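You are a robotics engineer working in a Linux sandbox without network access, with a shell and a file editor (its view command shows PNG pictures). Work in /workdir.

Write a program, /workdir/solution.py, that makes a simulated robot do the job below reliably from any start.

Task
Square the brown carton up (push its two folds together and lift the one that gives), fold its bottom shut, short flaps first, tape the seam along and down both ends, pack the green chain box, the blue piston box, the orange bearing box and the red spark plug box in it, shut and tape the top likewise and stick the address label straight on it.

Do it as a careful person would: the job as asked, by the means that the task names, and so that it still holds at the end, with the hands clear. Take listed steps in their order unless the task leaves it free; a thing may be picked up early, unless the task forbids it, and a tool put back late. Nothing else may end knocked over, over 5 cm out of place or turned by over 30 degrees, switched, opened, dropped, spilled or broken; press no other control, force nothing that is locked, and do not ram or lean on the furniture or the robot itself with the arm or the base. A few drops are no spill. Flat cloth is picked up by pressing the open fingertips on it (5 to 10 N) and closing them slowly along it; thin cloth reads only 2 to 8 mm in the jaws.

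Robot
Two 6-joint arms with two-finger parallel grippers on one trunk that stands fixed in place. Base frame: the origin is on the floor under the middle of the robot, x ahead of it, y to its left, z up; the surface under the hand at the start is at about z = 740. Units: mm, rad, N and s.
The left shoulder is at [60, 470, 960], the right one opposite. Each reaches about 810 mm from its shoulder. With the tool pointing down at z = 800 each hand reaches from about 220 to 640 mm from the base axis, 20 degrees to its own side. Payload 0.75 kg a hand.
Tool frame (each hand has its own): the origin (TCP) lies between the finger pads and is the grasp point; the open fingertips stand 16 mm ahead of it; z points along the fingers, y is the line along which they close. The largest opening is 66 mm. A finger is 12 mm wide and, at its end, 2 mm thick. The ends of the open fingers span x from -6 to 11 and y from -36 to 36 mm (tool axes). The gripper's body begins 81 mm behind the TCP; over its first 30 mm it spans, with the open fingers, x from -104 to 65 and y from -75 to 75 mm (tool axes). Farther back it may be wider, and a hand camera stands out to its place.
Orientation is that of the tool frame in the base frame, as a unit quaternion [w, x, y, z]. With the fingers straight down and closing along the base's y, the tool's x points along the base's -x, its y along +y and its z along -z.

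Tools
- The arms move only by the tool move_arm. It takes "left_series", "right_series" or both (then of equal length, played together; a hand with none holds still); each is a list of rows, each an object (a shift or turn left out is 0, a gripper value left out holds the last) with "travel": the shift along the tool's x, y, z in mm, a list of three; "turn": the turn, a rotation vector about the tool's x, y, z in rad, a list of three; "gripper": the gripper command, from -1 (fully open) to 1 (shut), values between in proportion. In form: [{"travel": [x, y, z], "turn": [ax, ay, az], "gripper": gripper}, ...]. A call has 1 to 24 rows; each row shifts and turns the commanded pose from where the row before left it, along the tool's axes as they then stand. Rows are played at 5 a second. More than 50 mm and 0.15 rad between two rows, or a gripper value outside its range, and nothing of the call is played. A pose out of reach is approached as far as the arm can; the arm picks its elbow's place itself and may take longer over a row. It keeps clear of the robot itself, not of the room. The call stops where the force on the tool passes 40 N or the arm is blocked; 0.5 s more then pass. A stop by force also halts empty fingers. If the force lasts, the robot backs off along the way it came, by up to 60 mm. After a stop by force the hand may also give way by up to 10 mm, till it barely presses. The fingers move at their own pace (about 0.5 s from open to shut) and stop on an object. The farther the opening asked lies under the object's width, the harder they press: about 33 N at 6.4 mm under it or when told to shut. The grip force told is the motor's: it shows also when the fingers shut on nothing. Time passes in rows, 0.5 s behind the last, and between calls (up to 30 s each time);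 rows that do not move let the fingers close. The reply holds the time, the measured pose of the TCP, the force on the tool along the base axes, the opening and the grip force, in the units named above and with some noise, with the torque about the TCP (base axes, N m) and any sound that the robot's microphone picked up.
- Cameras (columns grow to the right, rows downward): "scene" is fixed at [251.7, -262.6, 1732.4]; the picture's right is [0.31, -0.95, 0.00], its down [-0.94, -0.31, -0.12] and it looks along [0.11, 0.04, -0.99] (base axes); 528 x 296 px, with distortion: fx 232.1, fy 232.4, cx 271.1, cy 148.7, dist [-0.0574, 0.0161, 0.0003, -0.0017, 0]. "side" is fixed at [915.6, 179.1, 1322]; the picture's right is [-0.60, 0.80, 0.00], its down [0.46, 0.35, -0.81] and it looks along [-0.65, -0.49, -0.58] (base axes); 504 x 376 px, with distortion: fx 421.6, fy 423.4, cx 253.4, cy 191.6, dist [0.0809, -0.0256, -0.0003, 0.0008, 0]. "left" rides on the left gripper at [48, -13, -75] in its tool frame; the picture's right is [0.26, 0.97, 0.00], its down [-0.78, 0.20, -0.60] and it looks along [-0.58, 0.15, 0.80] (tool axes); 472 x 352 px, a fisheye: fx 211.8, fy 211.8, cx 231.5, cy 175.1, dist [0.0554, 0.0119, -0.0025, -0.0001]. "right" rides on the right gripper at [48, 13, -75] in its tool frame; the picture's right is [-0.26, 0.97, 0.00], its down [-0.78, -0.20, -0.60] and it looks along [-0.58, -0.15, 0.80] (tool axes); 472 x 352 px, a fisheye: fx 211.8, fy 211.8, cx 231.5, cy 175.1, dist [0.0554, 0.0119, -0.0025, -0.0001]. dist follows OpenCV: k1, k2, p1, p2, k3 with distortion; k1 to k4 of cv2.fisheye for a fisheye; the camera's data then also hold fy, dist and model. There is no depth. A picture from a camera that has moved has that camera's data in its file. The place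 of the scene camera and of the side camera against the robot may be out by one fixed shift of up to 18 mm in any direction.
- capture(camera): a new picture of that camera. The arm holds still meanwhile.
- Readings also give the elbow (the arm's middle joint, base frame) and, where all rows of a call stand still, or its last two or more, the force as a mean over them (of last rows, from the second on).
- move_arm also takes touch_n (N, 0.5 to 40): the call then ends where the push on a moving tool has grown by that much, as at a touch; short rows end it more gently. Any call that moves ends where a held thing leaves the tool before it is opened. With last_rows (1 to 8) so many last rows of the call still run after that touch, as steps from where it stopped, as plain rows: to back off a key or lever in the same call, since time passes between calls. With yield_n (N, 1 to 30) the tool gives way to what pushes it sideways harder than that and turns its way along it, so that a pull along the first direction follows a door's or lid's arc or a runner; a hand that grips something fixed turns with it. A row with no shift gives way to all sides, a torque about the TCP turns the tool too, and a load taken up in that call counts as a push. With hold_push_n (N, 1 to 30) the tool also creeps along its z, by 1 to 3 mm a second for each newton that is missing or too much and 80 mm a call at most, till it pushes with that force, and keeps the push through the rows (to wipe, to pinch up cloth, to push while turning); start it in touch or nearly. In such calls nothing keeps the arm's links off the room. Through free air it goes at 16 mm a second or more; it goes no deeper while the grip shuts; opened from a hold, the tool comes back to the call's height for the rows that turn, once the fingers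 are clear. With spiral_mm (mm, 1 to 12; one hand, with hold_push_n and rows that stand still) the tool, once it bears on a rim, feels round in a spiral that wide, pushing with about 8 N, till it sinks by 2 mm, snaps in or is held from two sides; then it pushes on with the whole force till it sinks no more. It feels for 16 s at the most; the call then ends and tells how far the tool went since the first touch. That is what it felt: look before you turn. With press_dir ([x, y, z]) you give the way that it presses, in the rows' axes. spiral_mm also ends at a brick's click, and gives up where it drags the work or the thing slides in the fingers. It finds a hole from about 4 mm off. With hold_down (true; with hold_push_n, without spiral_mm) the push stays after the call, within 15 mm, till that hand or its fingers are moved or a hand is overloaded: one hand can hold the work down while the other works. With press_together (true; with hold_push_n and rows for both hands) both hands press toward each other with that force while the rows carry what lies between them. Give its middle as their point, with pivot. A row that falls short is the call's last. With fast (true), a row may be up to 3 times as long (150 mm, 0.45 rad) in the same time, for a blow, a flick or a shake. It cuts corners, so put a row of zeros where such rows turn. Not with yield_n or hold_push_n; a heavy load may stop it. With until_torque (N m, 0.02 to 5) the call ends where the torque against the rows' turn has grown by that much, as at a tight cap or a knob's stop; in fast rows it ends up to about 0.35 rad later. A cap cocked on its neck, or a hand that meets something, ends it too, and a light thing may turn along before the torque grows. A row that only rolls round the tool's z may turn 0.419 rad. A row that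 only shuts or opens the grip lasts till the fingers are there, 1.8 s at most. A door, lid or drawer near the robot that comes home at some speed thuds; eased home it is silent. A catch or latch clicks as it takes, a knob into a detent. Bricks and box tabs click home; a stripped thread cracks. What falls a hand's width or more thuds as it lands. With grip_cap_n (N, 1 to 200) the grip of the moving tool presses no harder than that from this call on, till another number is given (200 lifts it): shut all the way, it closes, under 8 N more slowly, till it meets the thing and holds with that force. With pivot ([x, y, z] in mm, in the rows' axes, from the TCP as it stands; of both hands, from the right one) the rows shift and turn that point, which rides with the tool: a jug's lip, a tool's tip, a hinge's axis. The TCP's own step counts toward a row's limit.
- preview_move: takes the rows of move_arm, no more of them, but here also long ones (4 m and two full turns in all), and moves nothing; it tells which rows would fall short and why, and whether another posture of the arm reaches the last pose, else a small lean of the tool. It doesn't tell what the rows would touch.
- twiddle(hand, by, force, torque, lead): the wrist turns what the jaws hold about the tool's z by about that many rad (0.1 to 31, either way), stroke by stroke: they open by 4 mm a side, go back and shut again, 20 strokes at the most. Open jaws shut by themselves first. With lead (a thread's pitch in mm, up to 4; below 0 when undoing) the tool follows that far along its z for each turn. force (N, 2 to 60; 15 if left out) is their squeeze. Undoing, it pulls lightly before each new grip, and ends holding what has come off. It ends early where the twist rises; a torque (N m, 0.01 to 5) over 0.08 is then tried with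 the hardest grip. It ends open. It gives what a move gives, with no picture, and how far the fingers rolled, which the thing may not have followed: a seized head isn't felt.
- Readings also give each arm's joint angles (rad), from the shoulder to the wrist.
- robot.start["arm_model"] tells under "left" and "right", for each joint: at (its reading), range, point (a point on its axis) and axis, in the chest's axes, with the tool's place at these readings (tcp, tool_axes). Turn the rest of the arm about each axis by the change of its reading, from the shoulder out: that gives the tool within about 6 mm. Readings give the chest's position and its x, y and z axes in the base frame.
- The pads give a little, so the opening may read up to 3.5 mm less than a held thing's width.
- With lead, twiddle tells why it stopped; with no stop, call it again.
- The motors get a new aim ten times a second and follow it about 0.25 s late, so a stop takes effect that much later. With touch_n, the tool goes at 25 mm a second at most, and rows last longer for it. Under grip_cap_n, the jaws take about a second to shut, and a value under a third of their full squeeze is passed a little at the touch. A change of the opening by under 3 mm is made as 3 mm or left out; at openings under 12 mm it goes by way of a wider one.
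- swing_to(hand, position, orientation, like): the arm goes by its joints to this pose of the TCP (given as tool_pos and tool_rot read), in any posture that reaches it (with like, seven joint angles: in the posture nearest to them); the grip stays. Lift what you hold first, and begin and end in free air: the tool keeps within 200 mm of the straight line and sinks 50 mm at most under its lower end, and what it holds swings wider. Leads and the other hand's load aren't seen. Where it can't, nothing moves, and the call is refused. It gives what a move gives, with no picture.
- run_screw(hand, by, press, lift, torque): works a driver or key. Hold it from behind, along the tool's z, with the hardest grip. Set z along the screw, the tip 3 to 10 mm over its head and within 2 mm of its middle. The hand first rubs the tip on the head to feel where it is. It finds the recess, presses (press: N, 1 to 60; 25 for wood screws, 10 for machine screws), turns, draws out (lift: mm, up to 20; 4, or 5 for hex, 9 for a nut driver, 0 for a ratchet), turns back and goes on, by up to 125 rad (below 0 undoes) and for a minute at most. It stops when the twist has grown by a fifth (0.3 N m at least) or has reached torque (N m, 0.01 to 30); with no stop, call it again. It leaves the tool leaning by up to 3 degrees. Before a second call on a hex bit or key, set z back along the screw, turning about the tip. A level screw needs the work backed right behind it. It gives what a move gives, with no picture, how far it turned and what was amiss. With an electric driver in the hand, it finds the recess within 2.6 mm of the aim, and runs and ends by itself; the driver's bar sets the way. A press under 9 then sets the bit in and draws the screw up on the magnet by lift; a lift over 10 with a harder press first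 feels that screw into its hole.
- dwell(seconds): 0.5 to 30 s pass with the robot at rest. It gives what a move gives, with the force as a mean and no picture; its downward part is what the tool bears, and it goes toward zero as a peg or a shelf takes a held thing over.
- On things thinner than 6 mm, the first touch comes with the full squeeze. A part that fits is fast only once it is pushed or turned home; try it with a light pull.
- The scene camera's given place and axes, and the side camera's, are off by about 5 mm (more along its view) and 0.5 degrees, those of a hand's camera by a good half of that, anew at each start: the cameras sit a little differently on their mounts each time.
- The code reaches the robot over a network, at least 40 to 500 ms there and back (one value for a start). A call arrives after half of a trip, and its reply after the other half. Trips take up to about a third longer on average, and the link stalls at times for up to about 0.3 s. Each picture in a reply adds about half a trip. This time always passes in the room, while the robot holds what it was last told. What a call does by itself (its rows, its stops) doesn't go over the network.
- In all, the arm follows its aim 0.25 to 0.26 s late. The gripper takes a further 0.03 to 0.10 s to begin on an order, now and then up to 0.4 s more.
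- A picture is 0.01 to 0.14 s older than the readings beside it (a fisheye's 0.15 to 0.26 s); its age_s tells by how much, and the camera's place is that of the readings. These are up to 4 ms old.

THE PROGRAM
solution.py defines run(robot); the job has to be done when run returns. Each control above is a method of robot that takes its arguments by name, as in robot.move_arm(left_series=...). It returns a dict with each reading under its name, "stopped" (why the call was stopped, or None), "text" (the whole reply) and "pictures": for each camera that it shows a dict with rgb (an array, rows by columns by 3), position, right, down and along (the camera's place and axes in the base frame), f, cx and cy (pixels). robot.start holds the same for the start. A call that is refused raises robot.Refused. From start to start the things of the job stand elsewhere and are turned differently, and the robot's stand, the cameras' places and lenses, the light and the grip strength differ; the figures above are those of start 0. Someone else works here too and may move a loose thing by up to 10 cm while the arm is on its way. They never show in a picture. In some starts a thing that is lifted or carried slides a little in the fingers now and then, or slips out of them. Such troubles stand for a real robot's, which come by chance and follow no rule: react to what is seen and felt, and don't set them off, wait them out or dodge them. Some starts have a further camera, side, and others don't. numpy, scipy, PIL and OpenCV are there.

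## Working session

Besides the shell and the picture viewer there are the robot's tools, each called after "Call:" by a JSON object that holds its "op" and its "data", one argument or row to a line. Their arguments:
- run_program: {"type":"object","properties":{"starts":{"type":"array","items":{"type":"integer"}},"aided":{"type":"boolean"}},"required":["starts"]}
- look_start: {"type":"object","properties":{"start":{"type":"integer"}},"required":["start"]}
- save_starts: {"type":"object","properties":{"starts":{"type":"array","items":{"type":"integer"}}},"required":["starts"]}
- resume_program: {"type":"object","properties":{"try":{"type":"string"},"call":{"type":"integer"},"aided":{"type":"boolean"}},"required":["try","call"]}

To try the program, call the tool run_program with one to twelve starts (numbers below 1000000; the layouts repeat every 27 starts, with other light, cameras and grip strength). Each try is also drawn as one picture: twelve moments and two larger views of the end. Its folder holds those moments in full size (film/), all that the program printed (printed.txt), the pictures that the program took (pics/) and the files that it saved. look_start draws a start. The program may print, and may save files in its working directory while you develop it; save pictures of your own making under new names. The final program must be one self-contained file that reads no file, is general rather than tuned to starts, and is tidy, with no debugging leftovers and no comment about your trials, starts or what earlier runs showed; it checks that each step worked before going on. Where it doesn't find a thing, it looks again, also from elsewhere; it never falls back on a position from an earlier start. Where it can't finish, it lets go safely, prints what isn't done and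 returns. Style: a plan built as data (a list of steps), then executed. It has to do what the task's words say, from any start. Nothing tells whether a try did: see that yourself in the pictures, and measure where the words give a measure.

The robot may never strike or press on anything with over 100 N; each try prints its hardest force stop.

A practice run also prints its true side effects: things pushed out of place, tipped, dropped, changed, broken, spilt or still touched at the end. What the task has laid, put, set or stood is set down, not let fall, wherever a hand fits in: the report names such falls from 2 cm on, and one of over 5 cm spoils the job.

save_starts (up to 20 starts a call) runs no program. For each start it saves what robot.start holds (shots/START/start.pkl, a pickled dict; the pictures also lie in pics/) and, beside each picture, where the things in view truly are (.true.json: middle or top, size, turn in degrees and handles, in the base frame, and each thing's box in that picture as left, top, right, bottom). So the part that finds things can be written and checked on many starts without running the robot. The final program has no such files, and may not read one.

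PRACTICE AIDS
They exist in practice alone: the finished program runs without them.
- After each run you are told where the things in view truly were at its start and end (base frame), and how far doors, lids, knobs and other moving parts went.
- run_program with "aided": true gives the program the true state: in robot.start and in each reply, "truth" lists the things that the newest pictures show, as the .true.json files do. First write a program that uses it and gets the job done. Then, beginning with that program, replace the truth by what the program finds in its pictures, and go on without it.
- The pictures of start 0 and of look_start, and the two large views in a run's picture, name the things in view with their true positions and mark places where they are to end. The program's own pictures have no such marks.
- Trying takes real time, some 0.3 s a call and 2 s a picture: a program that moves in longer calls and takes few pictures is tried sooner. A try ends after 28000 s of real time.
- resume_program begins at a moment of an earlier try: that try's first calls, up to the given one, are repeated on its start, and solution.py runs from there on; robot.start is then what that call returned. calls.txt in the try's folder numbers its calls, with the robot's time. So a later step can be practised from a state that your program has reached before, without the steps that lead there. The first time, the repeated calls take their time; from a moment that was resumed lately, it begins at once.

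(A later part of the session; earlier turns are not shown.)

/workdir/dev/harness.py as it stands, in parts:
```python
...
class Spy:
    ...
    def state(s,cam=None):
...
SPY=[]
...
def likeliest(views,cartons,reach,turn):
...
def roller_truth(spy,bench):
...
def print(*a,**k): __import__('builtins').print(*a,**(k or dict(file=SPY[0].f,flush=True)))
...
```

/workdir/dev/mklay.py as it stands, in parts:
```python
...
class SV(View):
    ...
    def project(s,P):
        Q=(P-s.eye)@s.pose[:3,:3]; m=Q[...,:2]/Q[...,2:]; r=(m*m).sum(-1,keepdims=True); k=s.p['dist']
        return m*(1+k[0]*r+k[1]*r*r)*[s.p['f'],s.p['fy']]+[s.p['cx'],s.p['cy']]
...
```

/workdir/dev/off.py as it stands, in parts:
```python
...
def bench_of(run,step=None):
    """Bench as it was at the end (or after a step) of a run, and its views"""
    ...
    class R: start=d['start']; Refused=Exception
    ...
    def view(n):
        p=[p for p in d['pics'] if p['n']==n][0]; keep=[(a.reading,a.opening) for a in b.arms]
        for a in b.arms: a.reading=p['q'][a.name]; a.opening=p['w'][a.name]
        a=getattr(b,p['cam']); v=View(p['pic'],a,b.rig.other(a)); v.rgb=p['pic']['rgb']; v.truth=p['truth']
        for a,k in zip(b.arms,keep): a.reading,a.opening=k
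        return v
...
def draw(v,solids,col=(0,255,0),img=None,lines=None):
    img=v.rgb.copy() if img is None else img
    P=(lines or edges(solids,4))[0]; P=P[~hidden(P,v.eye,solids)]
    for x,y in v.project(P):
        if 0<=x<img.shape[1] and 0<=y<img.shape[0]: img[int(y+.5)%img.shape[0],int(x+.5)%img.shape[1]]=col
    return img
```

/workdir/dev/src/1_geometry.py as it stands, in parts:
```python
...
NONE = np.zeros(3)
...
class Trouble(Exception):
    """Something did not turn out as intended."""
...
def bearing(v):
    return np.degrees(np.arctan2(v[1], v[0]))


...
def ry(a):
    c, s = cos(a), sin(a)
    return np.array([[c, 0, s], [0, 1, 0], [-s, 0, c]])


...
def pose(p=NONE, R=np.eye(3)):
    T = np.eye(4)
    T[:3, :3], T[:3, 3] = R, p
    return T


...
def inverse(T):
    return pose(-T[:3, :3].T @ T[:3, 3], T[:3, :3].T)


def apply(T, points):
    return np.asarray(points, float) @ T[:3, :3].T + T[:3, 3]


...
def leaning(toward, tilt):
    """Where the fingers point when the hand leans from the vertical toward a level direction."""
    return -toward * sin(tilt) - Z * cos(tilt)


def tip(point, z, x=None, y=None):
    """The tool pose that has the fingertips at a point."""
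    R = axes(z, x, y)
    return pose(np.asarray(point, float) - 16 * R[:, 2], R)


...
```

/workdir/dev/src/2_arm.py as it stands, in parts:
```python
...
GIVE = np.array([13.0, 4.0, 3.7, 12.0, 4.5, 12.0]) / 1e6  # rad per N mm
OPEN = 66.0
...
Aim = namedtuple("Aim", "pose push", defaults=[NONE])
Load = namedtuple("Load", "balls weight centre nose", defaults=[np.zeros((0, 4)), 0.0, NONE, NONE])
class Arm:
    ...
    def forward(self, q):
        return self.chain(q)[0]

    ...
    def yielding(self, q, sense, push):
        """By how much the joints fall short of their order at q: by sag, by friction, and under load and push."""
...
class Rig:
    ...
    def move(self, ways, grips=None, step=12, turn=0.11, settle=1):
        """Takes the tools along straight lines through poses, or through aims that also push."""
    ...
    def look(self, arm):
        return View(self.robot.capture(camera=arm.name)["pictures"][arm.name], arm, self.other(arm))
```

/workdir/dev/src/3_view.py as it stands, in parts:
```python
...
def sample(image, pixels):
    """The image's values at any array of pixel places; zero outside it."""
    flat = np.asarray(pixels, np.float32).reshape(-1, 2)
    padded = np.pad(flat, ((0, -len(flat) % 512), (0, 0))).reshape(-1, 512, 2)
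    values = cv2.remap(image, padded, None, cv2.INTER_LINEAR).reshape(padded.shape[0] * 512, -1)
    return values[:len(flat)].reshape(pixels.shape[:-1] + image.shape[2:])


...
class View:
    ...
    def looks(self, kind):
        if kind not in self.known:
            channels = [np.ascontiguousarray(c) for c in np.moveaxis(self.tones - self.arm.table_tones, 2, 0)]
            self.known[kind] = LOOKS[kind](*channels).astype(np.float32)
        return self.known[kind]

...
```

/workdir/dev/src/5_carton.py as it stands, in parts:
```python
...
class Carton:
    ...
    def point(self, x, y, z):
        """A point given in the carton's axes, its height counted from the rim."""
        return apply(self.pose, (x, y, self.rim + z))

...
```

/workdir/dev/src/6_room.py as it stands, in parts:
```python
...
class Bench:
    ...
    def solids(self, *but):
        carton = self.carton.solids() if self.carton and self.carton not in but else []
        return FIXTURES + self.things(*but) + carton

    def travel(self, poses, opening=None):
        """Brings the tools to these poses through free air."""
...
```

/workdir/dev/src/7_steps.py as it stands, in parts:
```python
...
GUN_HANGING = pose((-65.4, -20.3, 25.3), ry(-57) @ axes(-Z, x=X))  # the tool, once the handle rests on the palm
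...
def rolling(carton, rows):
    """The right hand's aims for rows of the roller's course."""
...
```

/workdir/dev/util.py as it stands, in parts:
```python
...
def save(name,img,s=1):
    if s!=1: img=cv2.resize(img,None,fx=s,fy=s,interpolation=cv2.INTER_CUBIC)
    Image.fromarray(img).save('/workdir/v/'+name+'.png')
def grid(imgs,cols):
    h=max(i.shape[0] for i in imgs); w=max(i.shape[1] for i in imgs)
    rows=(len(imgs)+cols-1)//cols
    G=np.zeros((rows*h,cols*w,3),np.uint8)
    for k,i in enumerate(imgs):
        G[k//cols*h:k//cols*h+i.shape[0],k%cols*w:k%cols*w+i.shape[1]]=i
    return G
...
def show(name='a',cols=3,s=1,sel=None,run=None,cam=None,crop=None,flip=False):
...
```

```bash
cd /workdir; dev/l 200 | grep -v ' L \['
```

```text
/workdir/runs/060_start19
resumed /workdir/runs/055_start19/keys.pkl take the tape gun for the bottom 0.0000
== tape the bottom seam (0 min)
#119 301s R [ 432 -389 1081] e[ 1 -3 -6] w21.9
#120 306s R [ 435 -274 1149] e[ 1 -4 -6] w21.9
#121 310s R [ 530 -183 1109] e[ 2 -5 -4] w21.9
#122 315s R [ 541 -182 1065] e[-1  6 -6] p[-6  5  2] w24.6
      roller true [-119   17  -34] model [-88 -11 -25] aim [-93  -8 -20] twist [ 0 -7  9] carton [4 0] 0
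#124 317s R [ 538 -182 1093] e[-4  6  2] p[-6  5  3] w24.9
      roller true [-119   19   -6] model [-84 -11   2] aim [-93  -8   0] twist [-1 -8  9] carton [4 0] 0
#126 320s R [ 521 -161 1116] e[-20  27   5] p[-6  5  3] w21.9
      roller true [-52  15  28] model [-53 -15  28] aim [-93  -8  20] twist [-12  -4  -2] carton [4 0] 0
#128 323s R [ 546 -190 1126] e[ 7 -4 -9] w21.9
      roller true [-95  11  34] model [-100   -6   34] aim [-96  -8  42] twist [ 1 -3 -1] carton [4 0] 0
#130 326s R [ 543 -192 1112] e[ 3 -6 -1] p[ 0  0 -7] w21.9
      roller true [-94  13  18] model [-99  -5  20] aim [-96  -8  20] twist [ 1 -4 -1] carton [4 0] 0
#132 332s R [ 408  -86 1122] e[-4  4  2] p[-2  2 -7] w21.9 heard: rip, rip, rip, rip
      roller true [ 40 -19  18] model [ 39 -11  21] aim [30 -8 18] twist [17  1  0] carton [4 0] 0
#140 362s R [ 280    8 1093] e[ 3 -1  4] p[ 0  0 -7] w21.9 heard: rip
#141 367s R [ 211   59 1010] e[ 4 -1 -4] p[ 0  0 -7] w22.2
      roller true [71 13 16] model [76 -7 15] aim [80 -8 18] twist [ 1 -4  3] carton [ 5 -2] 0
#143 370s R [ 175   83 1001] e[-3  1 -7] p[ 0  0 -6] w21.9
      roller true [114  11   0] model [116  -8  11] aim [112  -8  18] twist [ 0 -3 -1] carton [ 5 -2] 0
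#145 373s R [165  95 987] e[4 1 0] w21.9
      roller true [127   7  -8] model [129 -11   3] aim [131  -8   3] twist [ 0 -3 -1] carton [ 5 -2] 0
#147 376s R [193  77 987] e[ 10   0 -12] p[ 6 -4  0] w24.3 heard: snap, rip
      roller true [119  -1 -31] model [ 95 -10   5] aim [104  -8  14] twist [ 3 -8 -9] carton [-5  8] 7
#149 378s R [196  77 974] e[13 -1  2] p[ 6 -4  0] w24.3 heard: rip
      roller true [119   1 -45] model [ 94 -12 -10] aim [104  -8 -12] twist [ 3 -9 -8] carton [-5  8] 7
#151 383s R [ 263   20 1060] e[ 0  1 -6] w23.4
      roller true [162 -22 -47] model [129  -7 -36] aim [130  -8 -30] twist [ 4 -3 -7] carton [-5  8] 7
#153 387s R [ 231   41 1170] e[-2  0 -1] w23.4 heard: snap
      roller true [216 -39  59] model [186  -7  70] aim [185  -8  70] twist [12 -2 -6] carton [-5  8] 7
   T#157 pic13 BB:90 BW:92 FB:90 LB:90 LW:87 RB:90 | carton [364, -180, 861] y-29.0 t90 | inside [399, -117, 906] y-29.0 tNone | gun [237, 8, 1116] y-50.0 t88
   -> resume at 158
== put the tape gun back after the bottom (5 min)
#159 402s R [ 462 -259 1155] e[ 3 -2 -5] w21.9
#160 408s R [ 431 -483  976] e[ 0 -3 -1] w21.9
#161 410s R [ 429 -483  972] e[-1 -3 -2] w21.9
#162 412s R [ 431 -479  863] e[ 1  1 -1] w21.9
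#163 416s R [ 385 -483  754] e[-1  3 -2] w21.9
#164 418s R [ 386 -482  754] e[ 0  3 -2] w65.7
#165 420s R [ 385 -482  883] e[-1  3 -3] w65.7
   find tape gun False 1.09  
#167 425s R [ 372 -365  923] e[1 1 0] w65.7
#169 430s R [ 390 -535  932] e[-1  3 -3] w65.7
   find tape gun True 1.51 [ 452. -456.] 10 err [ 2.9 -1. ] 0.2
   T#171 pic17 FB:90 FT:1 LW:87 RB:90 RT:0 RW:87 | carton [364, -180, 861] y-29.0 t90 | inside [399, -117, 906] y-29.0 tNone | gun [449, -455, 769] y10.0 t0
   -> resume at 172
== inspect the bottom tape (6 min)
#173 437s R [ 515 -217 1034] e[ 2 -4  2] w65.7
   locate [ 402. -120.  740.] y151 shear 90 short 90 long 90 k0.51 0.2s err [ 2. -3.  0.] -0.3
   T#176 pic19 BB:90 BW:92 FB:90 LB:90 LT:-1 LW:87 RB:90 RT:0 RW:87 | carton [364, -180, 861] y-29.0 t90 | inside [399, -117, 906] y-29.0 tNone
- - - - - - - - - - - - - - - - - - - -
- - - - - - 12:22 -18:22 -22:22 -22:22 -22:22 -24:24 -24:24 -24:24 - - -
-24:22 -24:22 -24:22 -24:22 -24:22 -24:24 -24:22 -24:24 -24:24 -24:24 -24:24 -24:24 -24:24 -22:22 - - - - - -
   T#177 pic20 BB:90 BW:92 FB:90 LB:90 LT:-1 LW:87 RB:90 RT:0 RW:87 | carton [364, -180, 861] y-29.0 t90 | inside [399, -117, 906] y-29.0 tNone
   -> resume at 178
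05:19:11
```

```bash
cd /workdir
cat > dev/patch.py <<'E'
def tape_seam(bench):
    left, right = bench.arms; spy=SPY[0]
    carton = bench.carton
    def on_seam(x, z, force=0):
        return Aim(tip(carton.point(x, 0, z), leaning(carton.along, 42), x=carton.along), -force * Z)
    bench.rig.look(right)
    T=right.goal; bench.move({right:T@pose(R=ry(30))},settle=6); bench.rig.look(right); spy.state('scene')
    bench.move({right:T}); bench.rig.look(right); spy.state('scene')
    bench.travel({left: on_seam(70, 90)}, OPEN)
    bench.move({left: [on_seam(70, 50), on_seam(70, 25, 10)]}, step=10, settle=0)
    bench.move({left: on_seam(70, 8, 18)}, {left: 50}, step=6)
    bench.carton = carton = replace(carton, long=90, short=90)
    bench.travel({right: rolling(carton, [(-110,45,-10,0,0)])})
    bench.rig.look(left); bench.rig.look(right); roller_truth(spy,bench)
    bench.move({right: rolling(carton, [(-20,45,0,0,0)])})
    bench.rig.look(left); bench.rig.look(right)
    raise Trouble('end')
PLAN=[s._replace(action=tape_seam) if s.what.startswith('tape') else s for s in PLAN]
E
dev/build TRACE=True "STOP='inspect'"
```

```text
1980 solution.py
```

Call:
{"op": "resume_program", "data": {
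  "try": "055_start19",
  "call": 114,
  "aided": true
}}

```text
start 19: the program ran to its end; ended at 322 s after 24 calls; force stops 0; side effects: carton back bottom is still touched; carton front bottom is still touched; tape gun is still touched; picture: runs/061_start19/film.png
truly, at the start (base frame, mm): brown carton middle [405.0, -80.0, 742.0], turned -90.0 degrees; green chain box middle [299.0, 87.0, 751.0], turned -84.0 degrees; brown carton inside top [360.0, -80.0, 813.0], turned -90.0 degrees; blue piston box middle [319.0, 219.0, 761.0], turned 156.0 degrees; orange bearing box middle [482.0, 279.0, 750.0], turned -90.0 degrees; red spark plug box middle [361.0, 304.0, 752.0], turned 171.0 degrees; address label middle [550.0, 220.0, 815.0], turned -90.0 degrees; brown carton left bottom flap middle [323.0, -50.0, 748.0], turned to 0.0 degrees (shut 90.0, open 0.0); brown carton front bottom flap middle [319.0, -80.0, 742.0], turned to 0.0 degrees (shut 90.0, open 0.0); brown carton left wall middle [405.0, -50.0, 748.0], turned to 2.0 degrees (shut 90.0, open 0.0); brown carton back bottom flap middle [319.0, -220.0, 751.0], turned to 0.0 degrees (shut 90.0, open 0.0); brown carton left top flap middle [487.0, -50.0, 748.0], turned to 0.0 degrees (shut 90.0, open 0.0); brown carton back wall middle [405.0, -220.0, 751.0], turned to 178.0 degrees (shut 90.0, open 0.0); brown carton front top flap middle [491.0, -80.0, 742.0], turned to 0.0 degrees (shut 90.0, open 0.0); brown carton back top flap middle [491.0, -220.0, 751.0], turned to 0.0 degrees (shut 90.0, open 0.0); label feeder middle [576.0, 220.0, 777.0], turned -90.0 degrees
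truly, at the end (base frame, mm): brown carton middle [353.0, -165.0, 861.0], turned -36.0 degrees; green chain box middle [299.0, 87.0, 751.0], turned -84.0 degrees; brown carton inside top [395.0, -106.0, 906.0], turned -36.0 degrees; blue piston box middle [319.0, 219.0, 761.0], turned 156.0 degrees; orange bearing box middle [482.0, 279.0, 750.0], turned -90.0 degrees; red spark plug box middle [361.0, 304.0, 752.0], turned 171.0 degrees; address label middle [550.0, 220.0, 815.0], turned -90.0 degrees; brown carton left bottom flap middle [343.0, -70.0, 908.0], turned to 90.0 degrees (shut 90.0, open 0.0); brown carton left wall middle [315.0, -48.0, 861.0], turned to 87.5 degrees (shut 90.0, open 0.0); brown carton front bottom flap middle [374.0, -136.0, 912.0], turned to 90.3 degrees (shut 90.0, open 0.0); brown carton back bottom flap middle [421.0, -81.0, 912.0], turned to 90.3 degrees (shut 90.0, open 0.0); red tape gun middle [455.0, -146.0, 1086.0], turned -135.0 degrees; brown carton back wall middle [442.0, -52.0, 861.0], turned to 92.5 degrees (shut 90.0, open 0.0); brown carton right bottom flap middle [452.0, -146.0, 908.0], turned to 90.1 degrees (shut 90.0, open 0.0); brown carton left top flap middle [314.0, -48.0, 779.0], turned to -1.3 degrees (shut 90.0, open 0.0); brown carton back top flap middle [442.0, -51.0, 775.0], turned to -1.5 degrees (shut 90.0, open 0.0)
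truly, parts that move: brown carton left bottom flap turns from 90 (shut) to 0 (open) degrees: 0 at the start, 0 to 90 on the way, 90 at the end; brown carton front bottom flap turns from 90 (shut) to 0 (open) degrees: 0 at the start, 0 to 90.3 on the way, 90.3 at the end; brown carton left wall turns from 90 (shut) to 0 (open) degrees: 2 at the start, 2 to 88 on the way, 87.5 at the end; brown carton back bottom flap turns from 90 (shut) to 0 (open) degrees: 0 at the start, 0 to 90.3 on the way, 90.3 at the end; brown carton left top flap turns from 90 (shut) to 0 (open) degrees: 0 at the start, -1.3 to 0 on the way, -1.3 at the end; brown carton back wall turns from 90 (shut) to 0 (open) degrees: 178 at the start, 92 to 178 on the way, 92.5 at the end; brown carton front top flap turns from 90 (shut) to 0 (open) degrees: 0 at the start, 0 to 4.4 on the way, 4.4 at the end; brown carton back top flap turns from 90 (shut) to 0 (open) degrees: 0 at the start, -1.5 to 0 on the way, -1.5 at the end
```

```bash
cd /workdir; dev/l 200; cd dev; python -c "
import util; util.show('a',3,1,cam=['left','right'])"
```

```text
/workdir/runs/061_start19
resumed /workdir/runs/055_start19/keys.pkl take the tape gun for the bottom 0.0000
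== tape the bottom seam (0 min)
#116 284s R [ 394 -486 1030] e[ 0 -2 -5] w21.9
      roller true [-376  201   71] model [-363  199   43] aim [-364  198   50] twist [ 0 -7 -1] carton [ 5 -2] 0
   T#119 pic3 BB:46 BW:92 FB:46 LB:88 LT:-1 LW:88 RB:88 RW:88 | carton [355, -161, 861] y-36.0 t90 | inside [398, -103, 906] y-36.0 tNone | gun [445, -458, 1031] y10.0 t21
#120 288s R [ 385 -487 1028] e[-1 -2 -5] w21.9
      roller true [-331  241  -18] model [-313  249  -37] aim [-316  249  -31] twist [ 1 -6  0] carton [ 5 -2] 0
   T#123 pic6 BB:46 BW:92 FB:46 LB:88 LT:-1 LW:88 RB:88 RW:88 | carton [355, -161, 861] y-36.0 t90 | inside [398, -103, 906] y-36.0 tNone | gun [428, -459, 1001] y11.0 t51
#124 295s L [345 -65 997] e[ 1  0 -1] w66.0
#125 297s L [345 -66 933] e[ 2 -1  0] p[  0   0 -10] w65.7
#126 299s L [342 -70 921] e[-1 -4  5] p[  0   0 -18] w49.2
#127 305s R [ 500 -370 1086] e[-1 -3 -3] w21.9
#128 311s R [ 551 -224 1130] e[ 1 -5 -3] w21.9
#129 313s R [ 553 -200 1137] e[ 2 -5 -1] w21.9
      roller true [-110   19   48] model [-112   -5   44] aim [-110   -8   45] twist [ 1 -7  0] carton [4 2] 0
#133 318s R [ 455 -122 1141] e[ 4 -1 -6] w21.9
      roller true [-19   5  38] model [-21  -7  40] aim [-20  -8  45] twist [ 1 -3  0] carton [4 2] 0
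!! TROUBLE Trouble('end') []
   T#137 pic13 BB:90 BT:-1 BW:92 FB:90 LB:90 LT:-1 LW:87 RB:90 | carton [353, -165, 861] y-36.0 t90 | inside [395, -106, 906] y-36.0 tNone | gun [455, -146, 1086] y-135.0 t86
05:23:34
```

View /workdir/v/a.png

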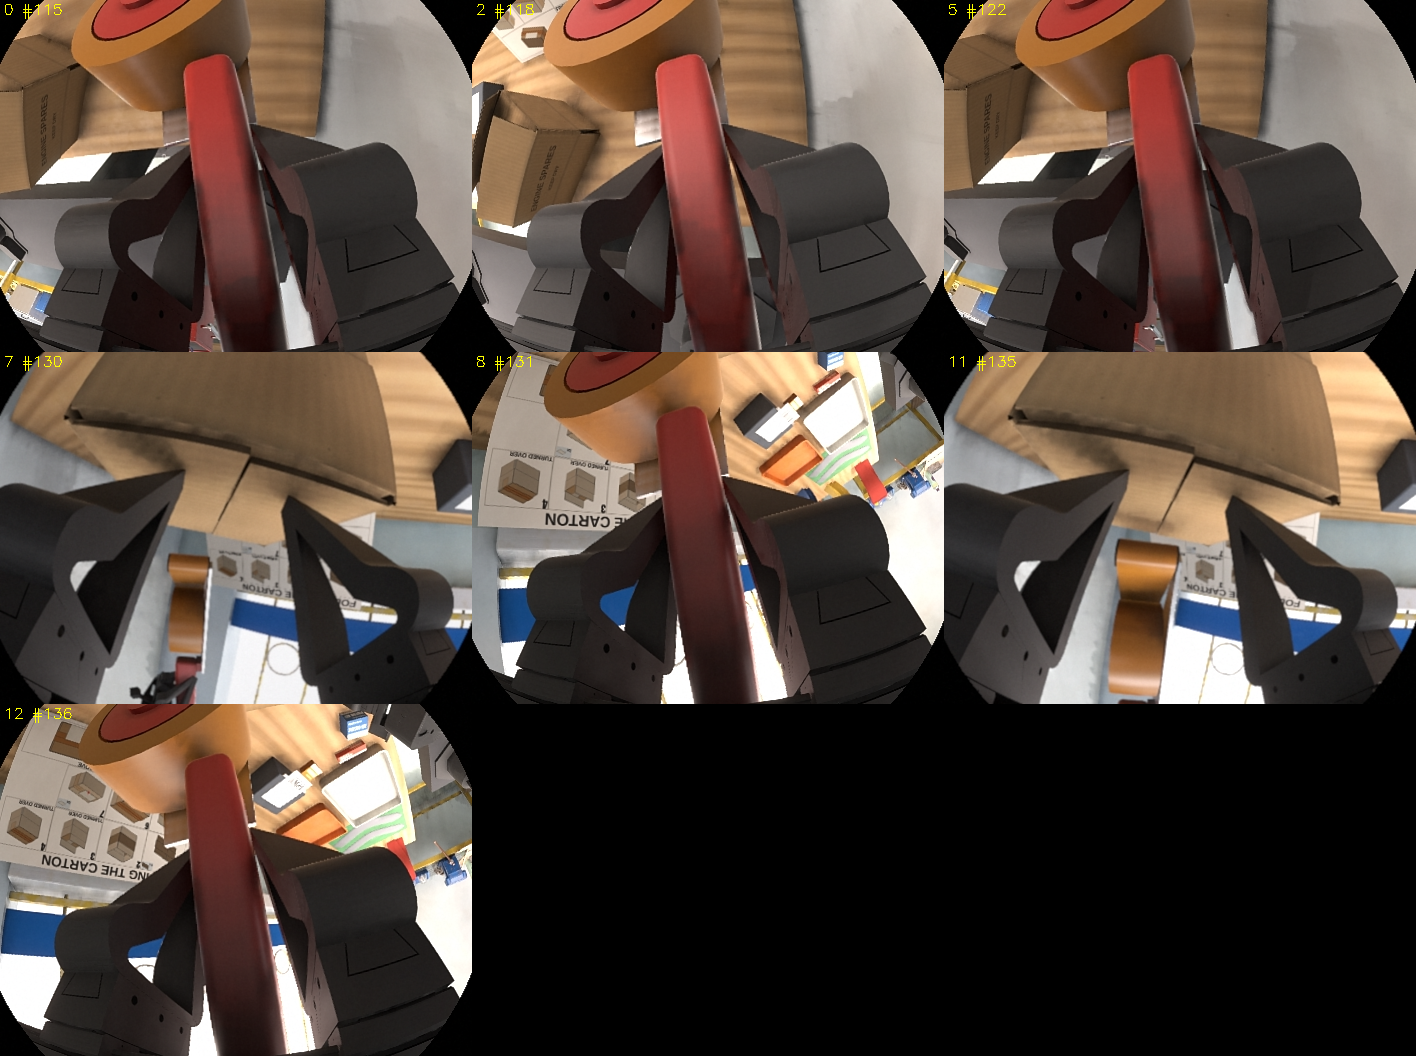

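```bash
cd /workdir/dev; cat > t6.py <<'E'
from off import *
b=bench_of('061_start19'); C=b.carton; print(C.pose[:3,3],bearing(C.along))
ims=[]
for n,x in ((130,-110),(135,-20)):
    v=b.view(n); print(apply(inverse(C.pose@pose(C.rim*Z)),v.eye))
    c,k=likeliest([v],[C],15,6); print('fit',apply(inverse(C.pose),c.pose[:3,3]),bearing(c.along),k)
    ims.append(cv2.resize(draw(v,c.solids()),None,fx=1.4,fy=1.4))
    g=np.array([[C.point(x,y,z) for y in np.arange(-70,70,.5)] for z in np.arange(200,-20,-.5)])
    im=sample(v.rgb,v.project(g)); im[:,140]=(0,255,0); im[400-90]=(0,255,0); ims.append(im)
    o=(sample(v.looks('orange'),v.project(g))*255).astype(np.uint8); ims[-1]=np.hstack([im,np.dstack([o]*3)])
    for p in b.d['pics']:
        if p['n']==n+2 or p['n']==n-1: print(p['truth'].get('red tape gun'))
util.save('a',util.grid(ims,2))
E
python t6.py
```

```text
[ 399.5 -107.4  740. ] 143.505
[160.9  15.6  46.2]
fit [-12.3  -5.7   0. ] 137.92775 0.47288916069981696
{'name': 'red tape gun', 'centre': [544.0, -220.0, 1084.0], 'size': [307.0, 125.0, 58.0], 'yaw': 175.0, 'tilt': 83, 'foot_top_z': [919.0, 1249.0], 'handles': [[551.0, -211.0, 1178.0]]}
[160.9  15.5  45.1]
fit [-4.6  4.1  0. ] 143.8405 0.5265259237640811
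{'name': 'red tape gun', 'centre': [456.0, -146.0, 1086.0], 'size': [307.0, 125.0, 58.0], 'yaw': -135.0, 'tilt': 86, 'foot_top_z': [930.0, 1242.0], 'handles': [[447.0, -131.0, 1179.0]]}
{'name': 'red tape gun', 'centre': [455.0, -146.0, 1086.0], 'size': [307.0, 125.0, 58.0], 'yaw': -135.0, 'tilt': 86, 'foot_top_z': [930.0, 1242.0], 'handles': [[446.0, -131.0, 1179.0]]}
```

View /workdir/v/a.png

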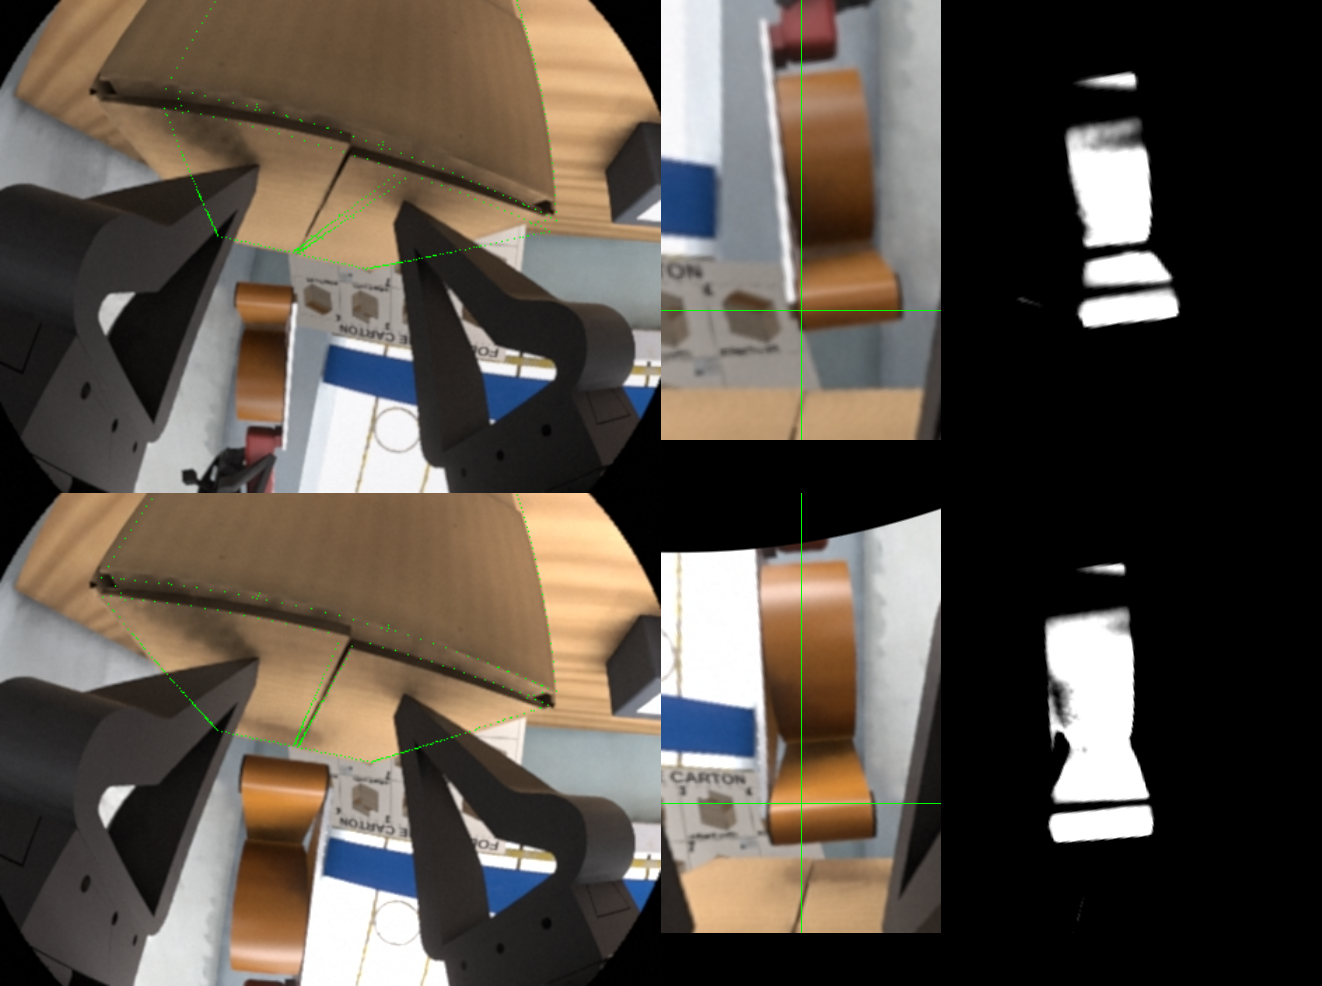

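```bash
cd /workdir/dev; cat > t6.py <<'E'
from off import *
import pickle
np.set_printoptions(precision=1)
for run in ('061_start19','060_start19','059_start19'):
  b=bench_of(run); R=b.right; print(run,np.degrees(R.zero))
  R.load=Load(np.zeros((0,4)),3.5,apply(inverse(GUN_HANGING),(20,-5,29)),NONE)
  for p in b.d['pics']:
    g=p['truth'].get('red tape gun')
    if p['cam']=='scene' and g and g['tilt']>10:
        q=p['q']['right']+R.zero; T=R.forward(q)
        y=R.yielding(q,0,NONE); tq=(y[0]*0.6+y[2])/GIVE/1000
        print(p['n'],'q',np.degrees(q).round(),'c',apply(inverse(T),g['centre']),'h',apply(inverse(T),g['handles'][0]),'tq',tq[[0,3,4,5]].round(2).tolist())
E
python t6.py
```

```text
061_start19 [ 0.8 -0.7  0.8 -2.4 -0.9  4.4]
117 q [-10. -23. 121.  13.  55. 156.] c [ 48.1 -19.   43.1] h [-11.4  -2.5 -28.9] tq [0.0, 0.32, -0.79, 0.02]
119 q [-10. -23. 121.  13.  55. 156.] c [ 48.1 -19.   43.1] h [-11.4  -2.5 -28.9] tq [0.0, 0.32, -0.79, 0.02]
121 q [ -4.  -6. 100.   1.  87. 166.] c [ 47.4 -19.7  43.3] h [-12.1  -2.4 -28.9] tq [0.0, 0.11, -0.05, -0.0]
123 q [ -4.  -6. 100.   1.  87. 166.] c [ 47.4 -19.7  43.3] h [-11.1  -2.3 -28.9] tq [0.0, 0.11, -0.05, -0.0]
132 q [ 19.  31.  34.  26.  91. -25.] c [ 46.  -14.9  47. ] h [-13.8   2.4 -24.4] tq [0.0, 0.42, -0.64, -0.0]
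134 q [ 38.  13.  60.   9.  75. -16.] c [ 45.2 -15.3  51.9] h [-10.2   1.8 -22.8] tq [0.0, 0.12, -0.81, -0.03]
137 q [ 38.  13.  60.   9.  75. -16.] c [ 45.7 -14.5  51.6] h [ -9.7   2.6 -23.1] tq [0.0, 0.12, -0.81, -0.03]
060_start19 [ 0.8 -0.7  0.8 -2.4 -0.9  4.4]
123 q [ 21.  24.  59.  28.  75. -33.] c [ 45.3 -26.   46. ] h [-12.6   6.3 -22.7] tq [0.0, 0.49, -0.53, 0.0]
125 q [ 21.  24.  54.  28.  79. -30.] c [ 44.7 -27.2  45.3] h [-13.2   6.3 -23. ] tq [0.0, 0.5, -0.57, 0.0]
127 q [ 23.  26.  48.  29.  84. -27.] c [ 48.7 -15.6  51. ] h [ -7.6   0.5 -24.4] tq [0.0, 0.51, -0.58, 0.01]
129 q [ 20.  29.  39.  25.  89. -25.] c [ 48.1 -14.9  50.8] h [ -7.    1.  -24.1] tq [0.0, 0.43, -0.62, -0.0]
131 q [ 20.  25.  49.  25.  83. -27.] c [ 48.3 -14.5  52. ] h [ -7.6   1.7 -23.4] tq [0.0, 0.44, -0.61, -0.0]
133 q [45.  9. 71.  6. 67. -9.] c [ 48.1 -14.   50.7] h [ -8.7   1.7 -24.1] tq [0.0, 0.06, -0.86, -0.03]
142 q [ 96.  44.  60. -73.  95.  25.] c [ 45.7 -15.4  45.4] h [ -9.9   6.8 -28.7] tq [0.0, -1.19, 0.45, -0.14]
144 q [100.  51.  48. -74.  99.  20.] c [ 47.7 -10.9  48.3] h [ -7.9   5.5 -26.9] tq [0.0, -1.2, 0.36, -0.14]
146 q [100.  58.  39. -77. 101.  18.] c [ 47.3 -12.   47.8] h [ -7.5   4.3 -27.7] tq [0.0, -1.2, 0.29, -0.14]
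148 q [ 98.  52.  51. -76.  98.  22.] c [52.9 -2.2 44.4] h [ -9.8   1.4 -26.9] tq [0.0, -1.19, 0.45, -0.14]
150 q [ 98.  53.  52. -76.  98.  25.] c [54.1 -1.7 43.5] h [ -9.8   2.3 -27.1] tq [0.0, -1.18, 0.5, -0.14]
152 q [ 81.  18.  73. -37.  71.  26.] c [49.8 -5.4 51.3] h [ -7.3   1.4 -24. ] tq [0.0, -0.76, -0.34, -0.09]
154 q [ 84.  28.  34. -32.  95.  15.] c [51.7 -4.3 52.3] h [ -6.3   2.4 -23.4] tq [0.0, -0.61, -0.61, -0.07]
157 q [ 84.  28.  34. -32.  95.  15.] c [52.2 -5.2 53.1] h [ -5.9   1.7 -22.6] tq [0.0, -0.61, -0.62, -0.07]
059_start19 [ 0.8 -0.7  0.8 -2.4 -0.9  4.4]
325 q [ 20.  25.  74.  32.  63. -44.] c [ 43.8 -23.3  53.9] h [ -6.4   4.5 -22.1] tq [0.0, 0.51, -0.37, 0.0]
327 q [ 20.  24.  71.  31.  67. -42.] c [ 44.  -24.1  53.9] h [ -6.4   4.3 -21.9] tq [0.0, 0.52, -0.4, 0.0]
329 q [ 20.  24.  66.  30.  71. -39.] c [ 44.3 -24.3  53.6] h [ -6.2   4.1 -22. ] tq [0.0, 0.53, -0.43, 0.0]
331 q [ 21.  23.  62.  28.  75. -36.] c [ 46.8 -16.5  55.5] h [ -5.9   1.9 -21.4] tq [0.0, 0.48, -0.5, -0.0]
333 q [ 21.  21.  68.  29.  70. -37.] c [ 47.3 -14.3  55.9] h [ -5.7   1.2 -21.5] tq [0.0, 0.49, -0.5, -0.0]
335 q [ 35.   9.  83.  15.  58. -26.] c [ 46.3 -13.3  56.6] h [ -6.9   1.2 -21.8] tq [0.0, 0.19, -0.78, -0.03]
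337 q [ 45.   5.  88.   9.  54. -15.] c [ 45.3 -13.2  55.6] h [ -7.3   1.9 -22. ] tq [0.0, 0.09, -0.84, -0.03]
346 q [ 99.  43.  75. -73.  90.  38.] c [ 44.  -15.3  50.1] h [ -8.1   4.6 -26.2] tq [0.0, -1.08, 0.81, -0.14]
348 q [102.  49.  67. -74.  94.  35.] c [ 45.2 -15.7  50.9] h [ -8.    4.6 -25.9] tq [0.0, -1.1, 0.77, -0.14]
350 q [103.  54.  59. -74.  97.  33.] c [ 45.2 -13.2  52. ] h [ -7.4   2.8 -25.5] tq [0.0, -1.11, 0.73, -0.14]
352 q [103.  55.  58. -74.  97.  33.] c [ 45.6 -12.6  51.2] h [ -8.    3.3 -25.4] tq [0.0, -1.11, 0.75, -0.14]
354 q [103.  52.  66. -74.  94.  37.] c [47.9 -6.6 51.9] h [ -7.5   0.1 -25.5] tq [0.0, -1.08, 0.84, -0.14]
356 q [103.  54.  66. -74.  94.  40.] c [48.  -5.9 52.9] h [ -6.3   1.1 -24.7] tq [0.0, -1.06, 0.88, -0.14]
358 q [ 82.  15.  92. -42.  58.  36.] c [47.7 -6.9 56.8] h [ -6.6   0.6 -21.7] tq [0.0, -0.71, -0.16, -0.09]
360 q [ 86.  15.  69. -32.  76.  25.] c [47.4 -7.1 56.4] h [ -6.8   0.7 -21.7] tq [0.0, -0.68, -0.43, -0.08]
363 q [ 85.  15.  69. -32.  76.  25.] c [47.6 -5.4 57.1] h [ -5.7   0.9 -20.7] tq [0.0, -0.68, -0.44, -0.08]
```

```bash
cd /workdir; ls; ls dev dev/src; wc -l dev/src/*; cat dev/build; cat dev/patch.py | head -100
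```

```text
dev
pics
runs
shots
solution.py
start0
v
dev:
__pycache__
bot.py
build
c48.pkl
cal.pkl
cal.py
dry.py
dry2.py
exp_flip.py
give.py
harness.py
ident.py
ident2.py
l
lay.pkl
lay.py
lib.py
mklay.py
off.py
patch.py
ref.pkl
ref.py
s
src
survey_test.py
t1.py
t2.py
t3.py
t4.py
t5.py
t6.py
truecam.pkl
truecam.py
util.py
vis.py

dev/src:
1_geometry.py
2_arm.py
3_view.py
4_things.py
5_carton.py
6_room.py
7_steps.py
8_plan.py
  162 dev/src/1_geometry.py
  238 dev/src/2_arm.py
  287 dev/src/3_view.py
  135 dev/src/4_things.py
   66 dev/src/5_carton.py
  235 dev/src/6_room.py
  652 dev/src/7_steps.py
   43 dev/src/8_plan.py
 1818 total
#!/bin/bash
# build [dev settings...] ; "build final" leaves the harness out
cd /workdir
if [ "$1" == final ]; then cat dev/src/*.py | grep -v 'self.score=' > solution.py
else cat dev/src/*.py dev/harness.py > solution.py; for a in "$@"; do echo "$a" >> solution.py; done; [ -f dev/patch.py ] && cat dev/patch.py >> solution.py; fi
python -m pyflakes solution.py 2>/dev/null | head; python -c "import ast;ast.parse(open('/workdir/solution.py').read())"; wc -l solution.py
def tape_seam(bench):
    left, right = bench.arms; spy=SPY[0]
    carton = bench.carton
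    def on_seam(x, z, force=0):
        return Aim(tip(carton.point(x, 0, z), leaning(carton.along, 42), x=carton.along), -force * Z)
    bench.rig.look(right)
    T=right.goal; bench.move({right:T@pose(R=ry(30))},settle=6); bench.rig.look(right); spy.state('scene')
    bench.move({right:T}); bench.rig.look(right); spy.state('scene')
    bench.travel({left: on_seam(70, 90)}, OPEN)
    bench.move({left: [on_seam(70, 50), on_seam(70, 25, 10)]}, step=10, settle=0)
    bench.move({left: on_seam(70, 8, 18)}, {left: 50}, step=6)
    bench.carton = carton = replace(carton, long=90, short=90)
    bench.travel({right: rolling(carton, [(-110,45,-10,0,0)])})
    bench.rig.look(left); bench.rig.look(right); roller_truth(spy,bench)
    bench.move({right: rolling(carton, [(-20,45,0,0,0)])})
    bench.rig.look(left); bench.rig.look(right)
    raise Trouble('end')
PLAN=[s._replace(action=tape_seam) if s.what.startswith('tape') else s for s in PLAN]
```

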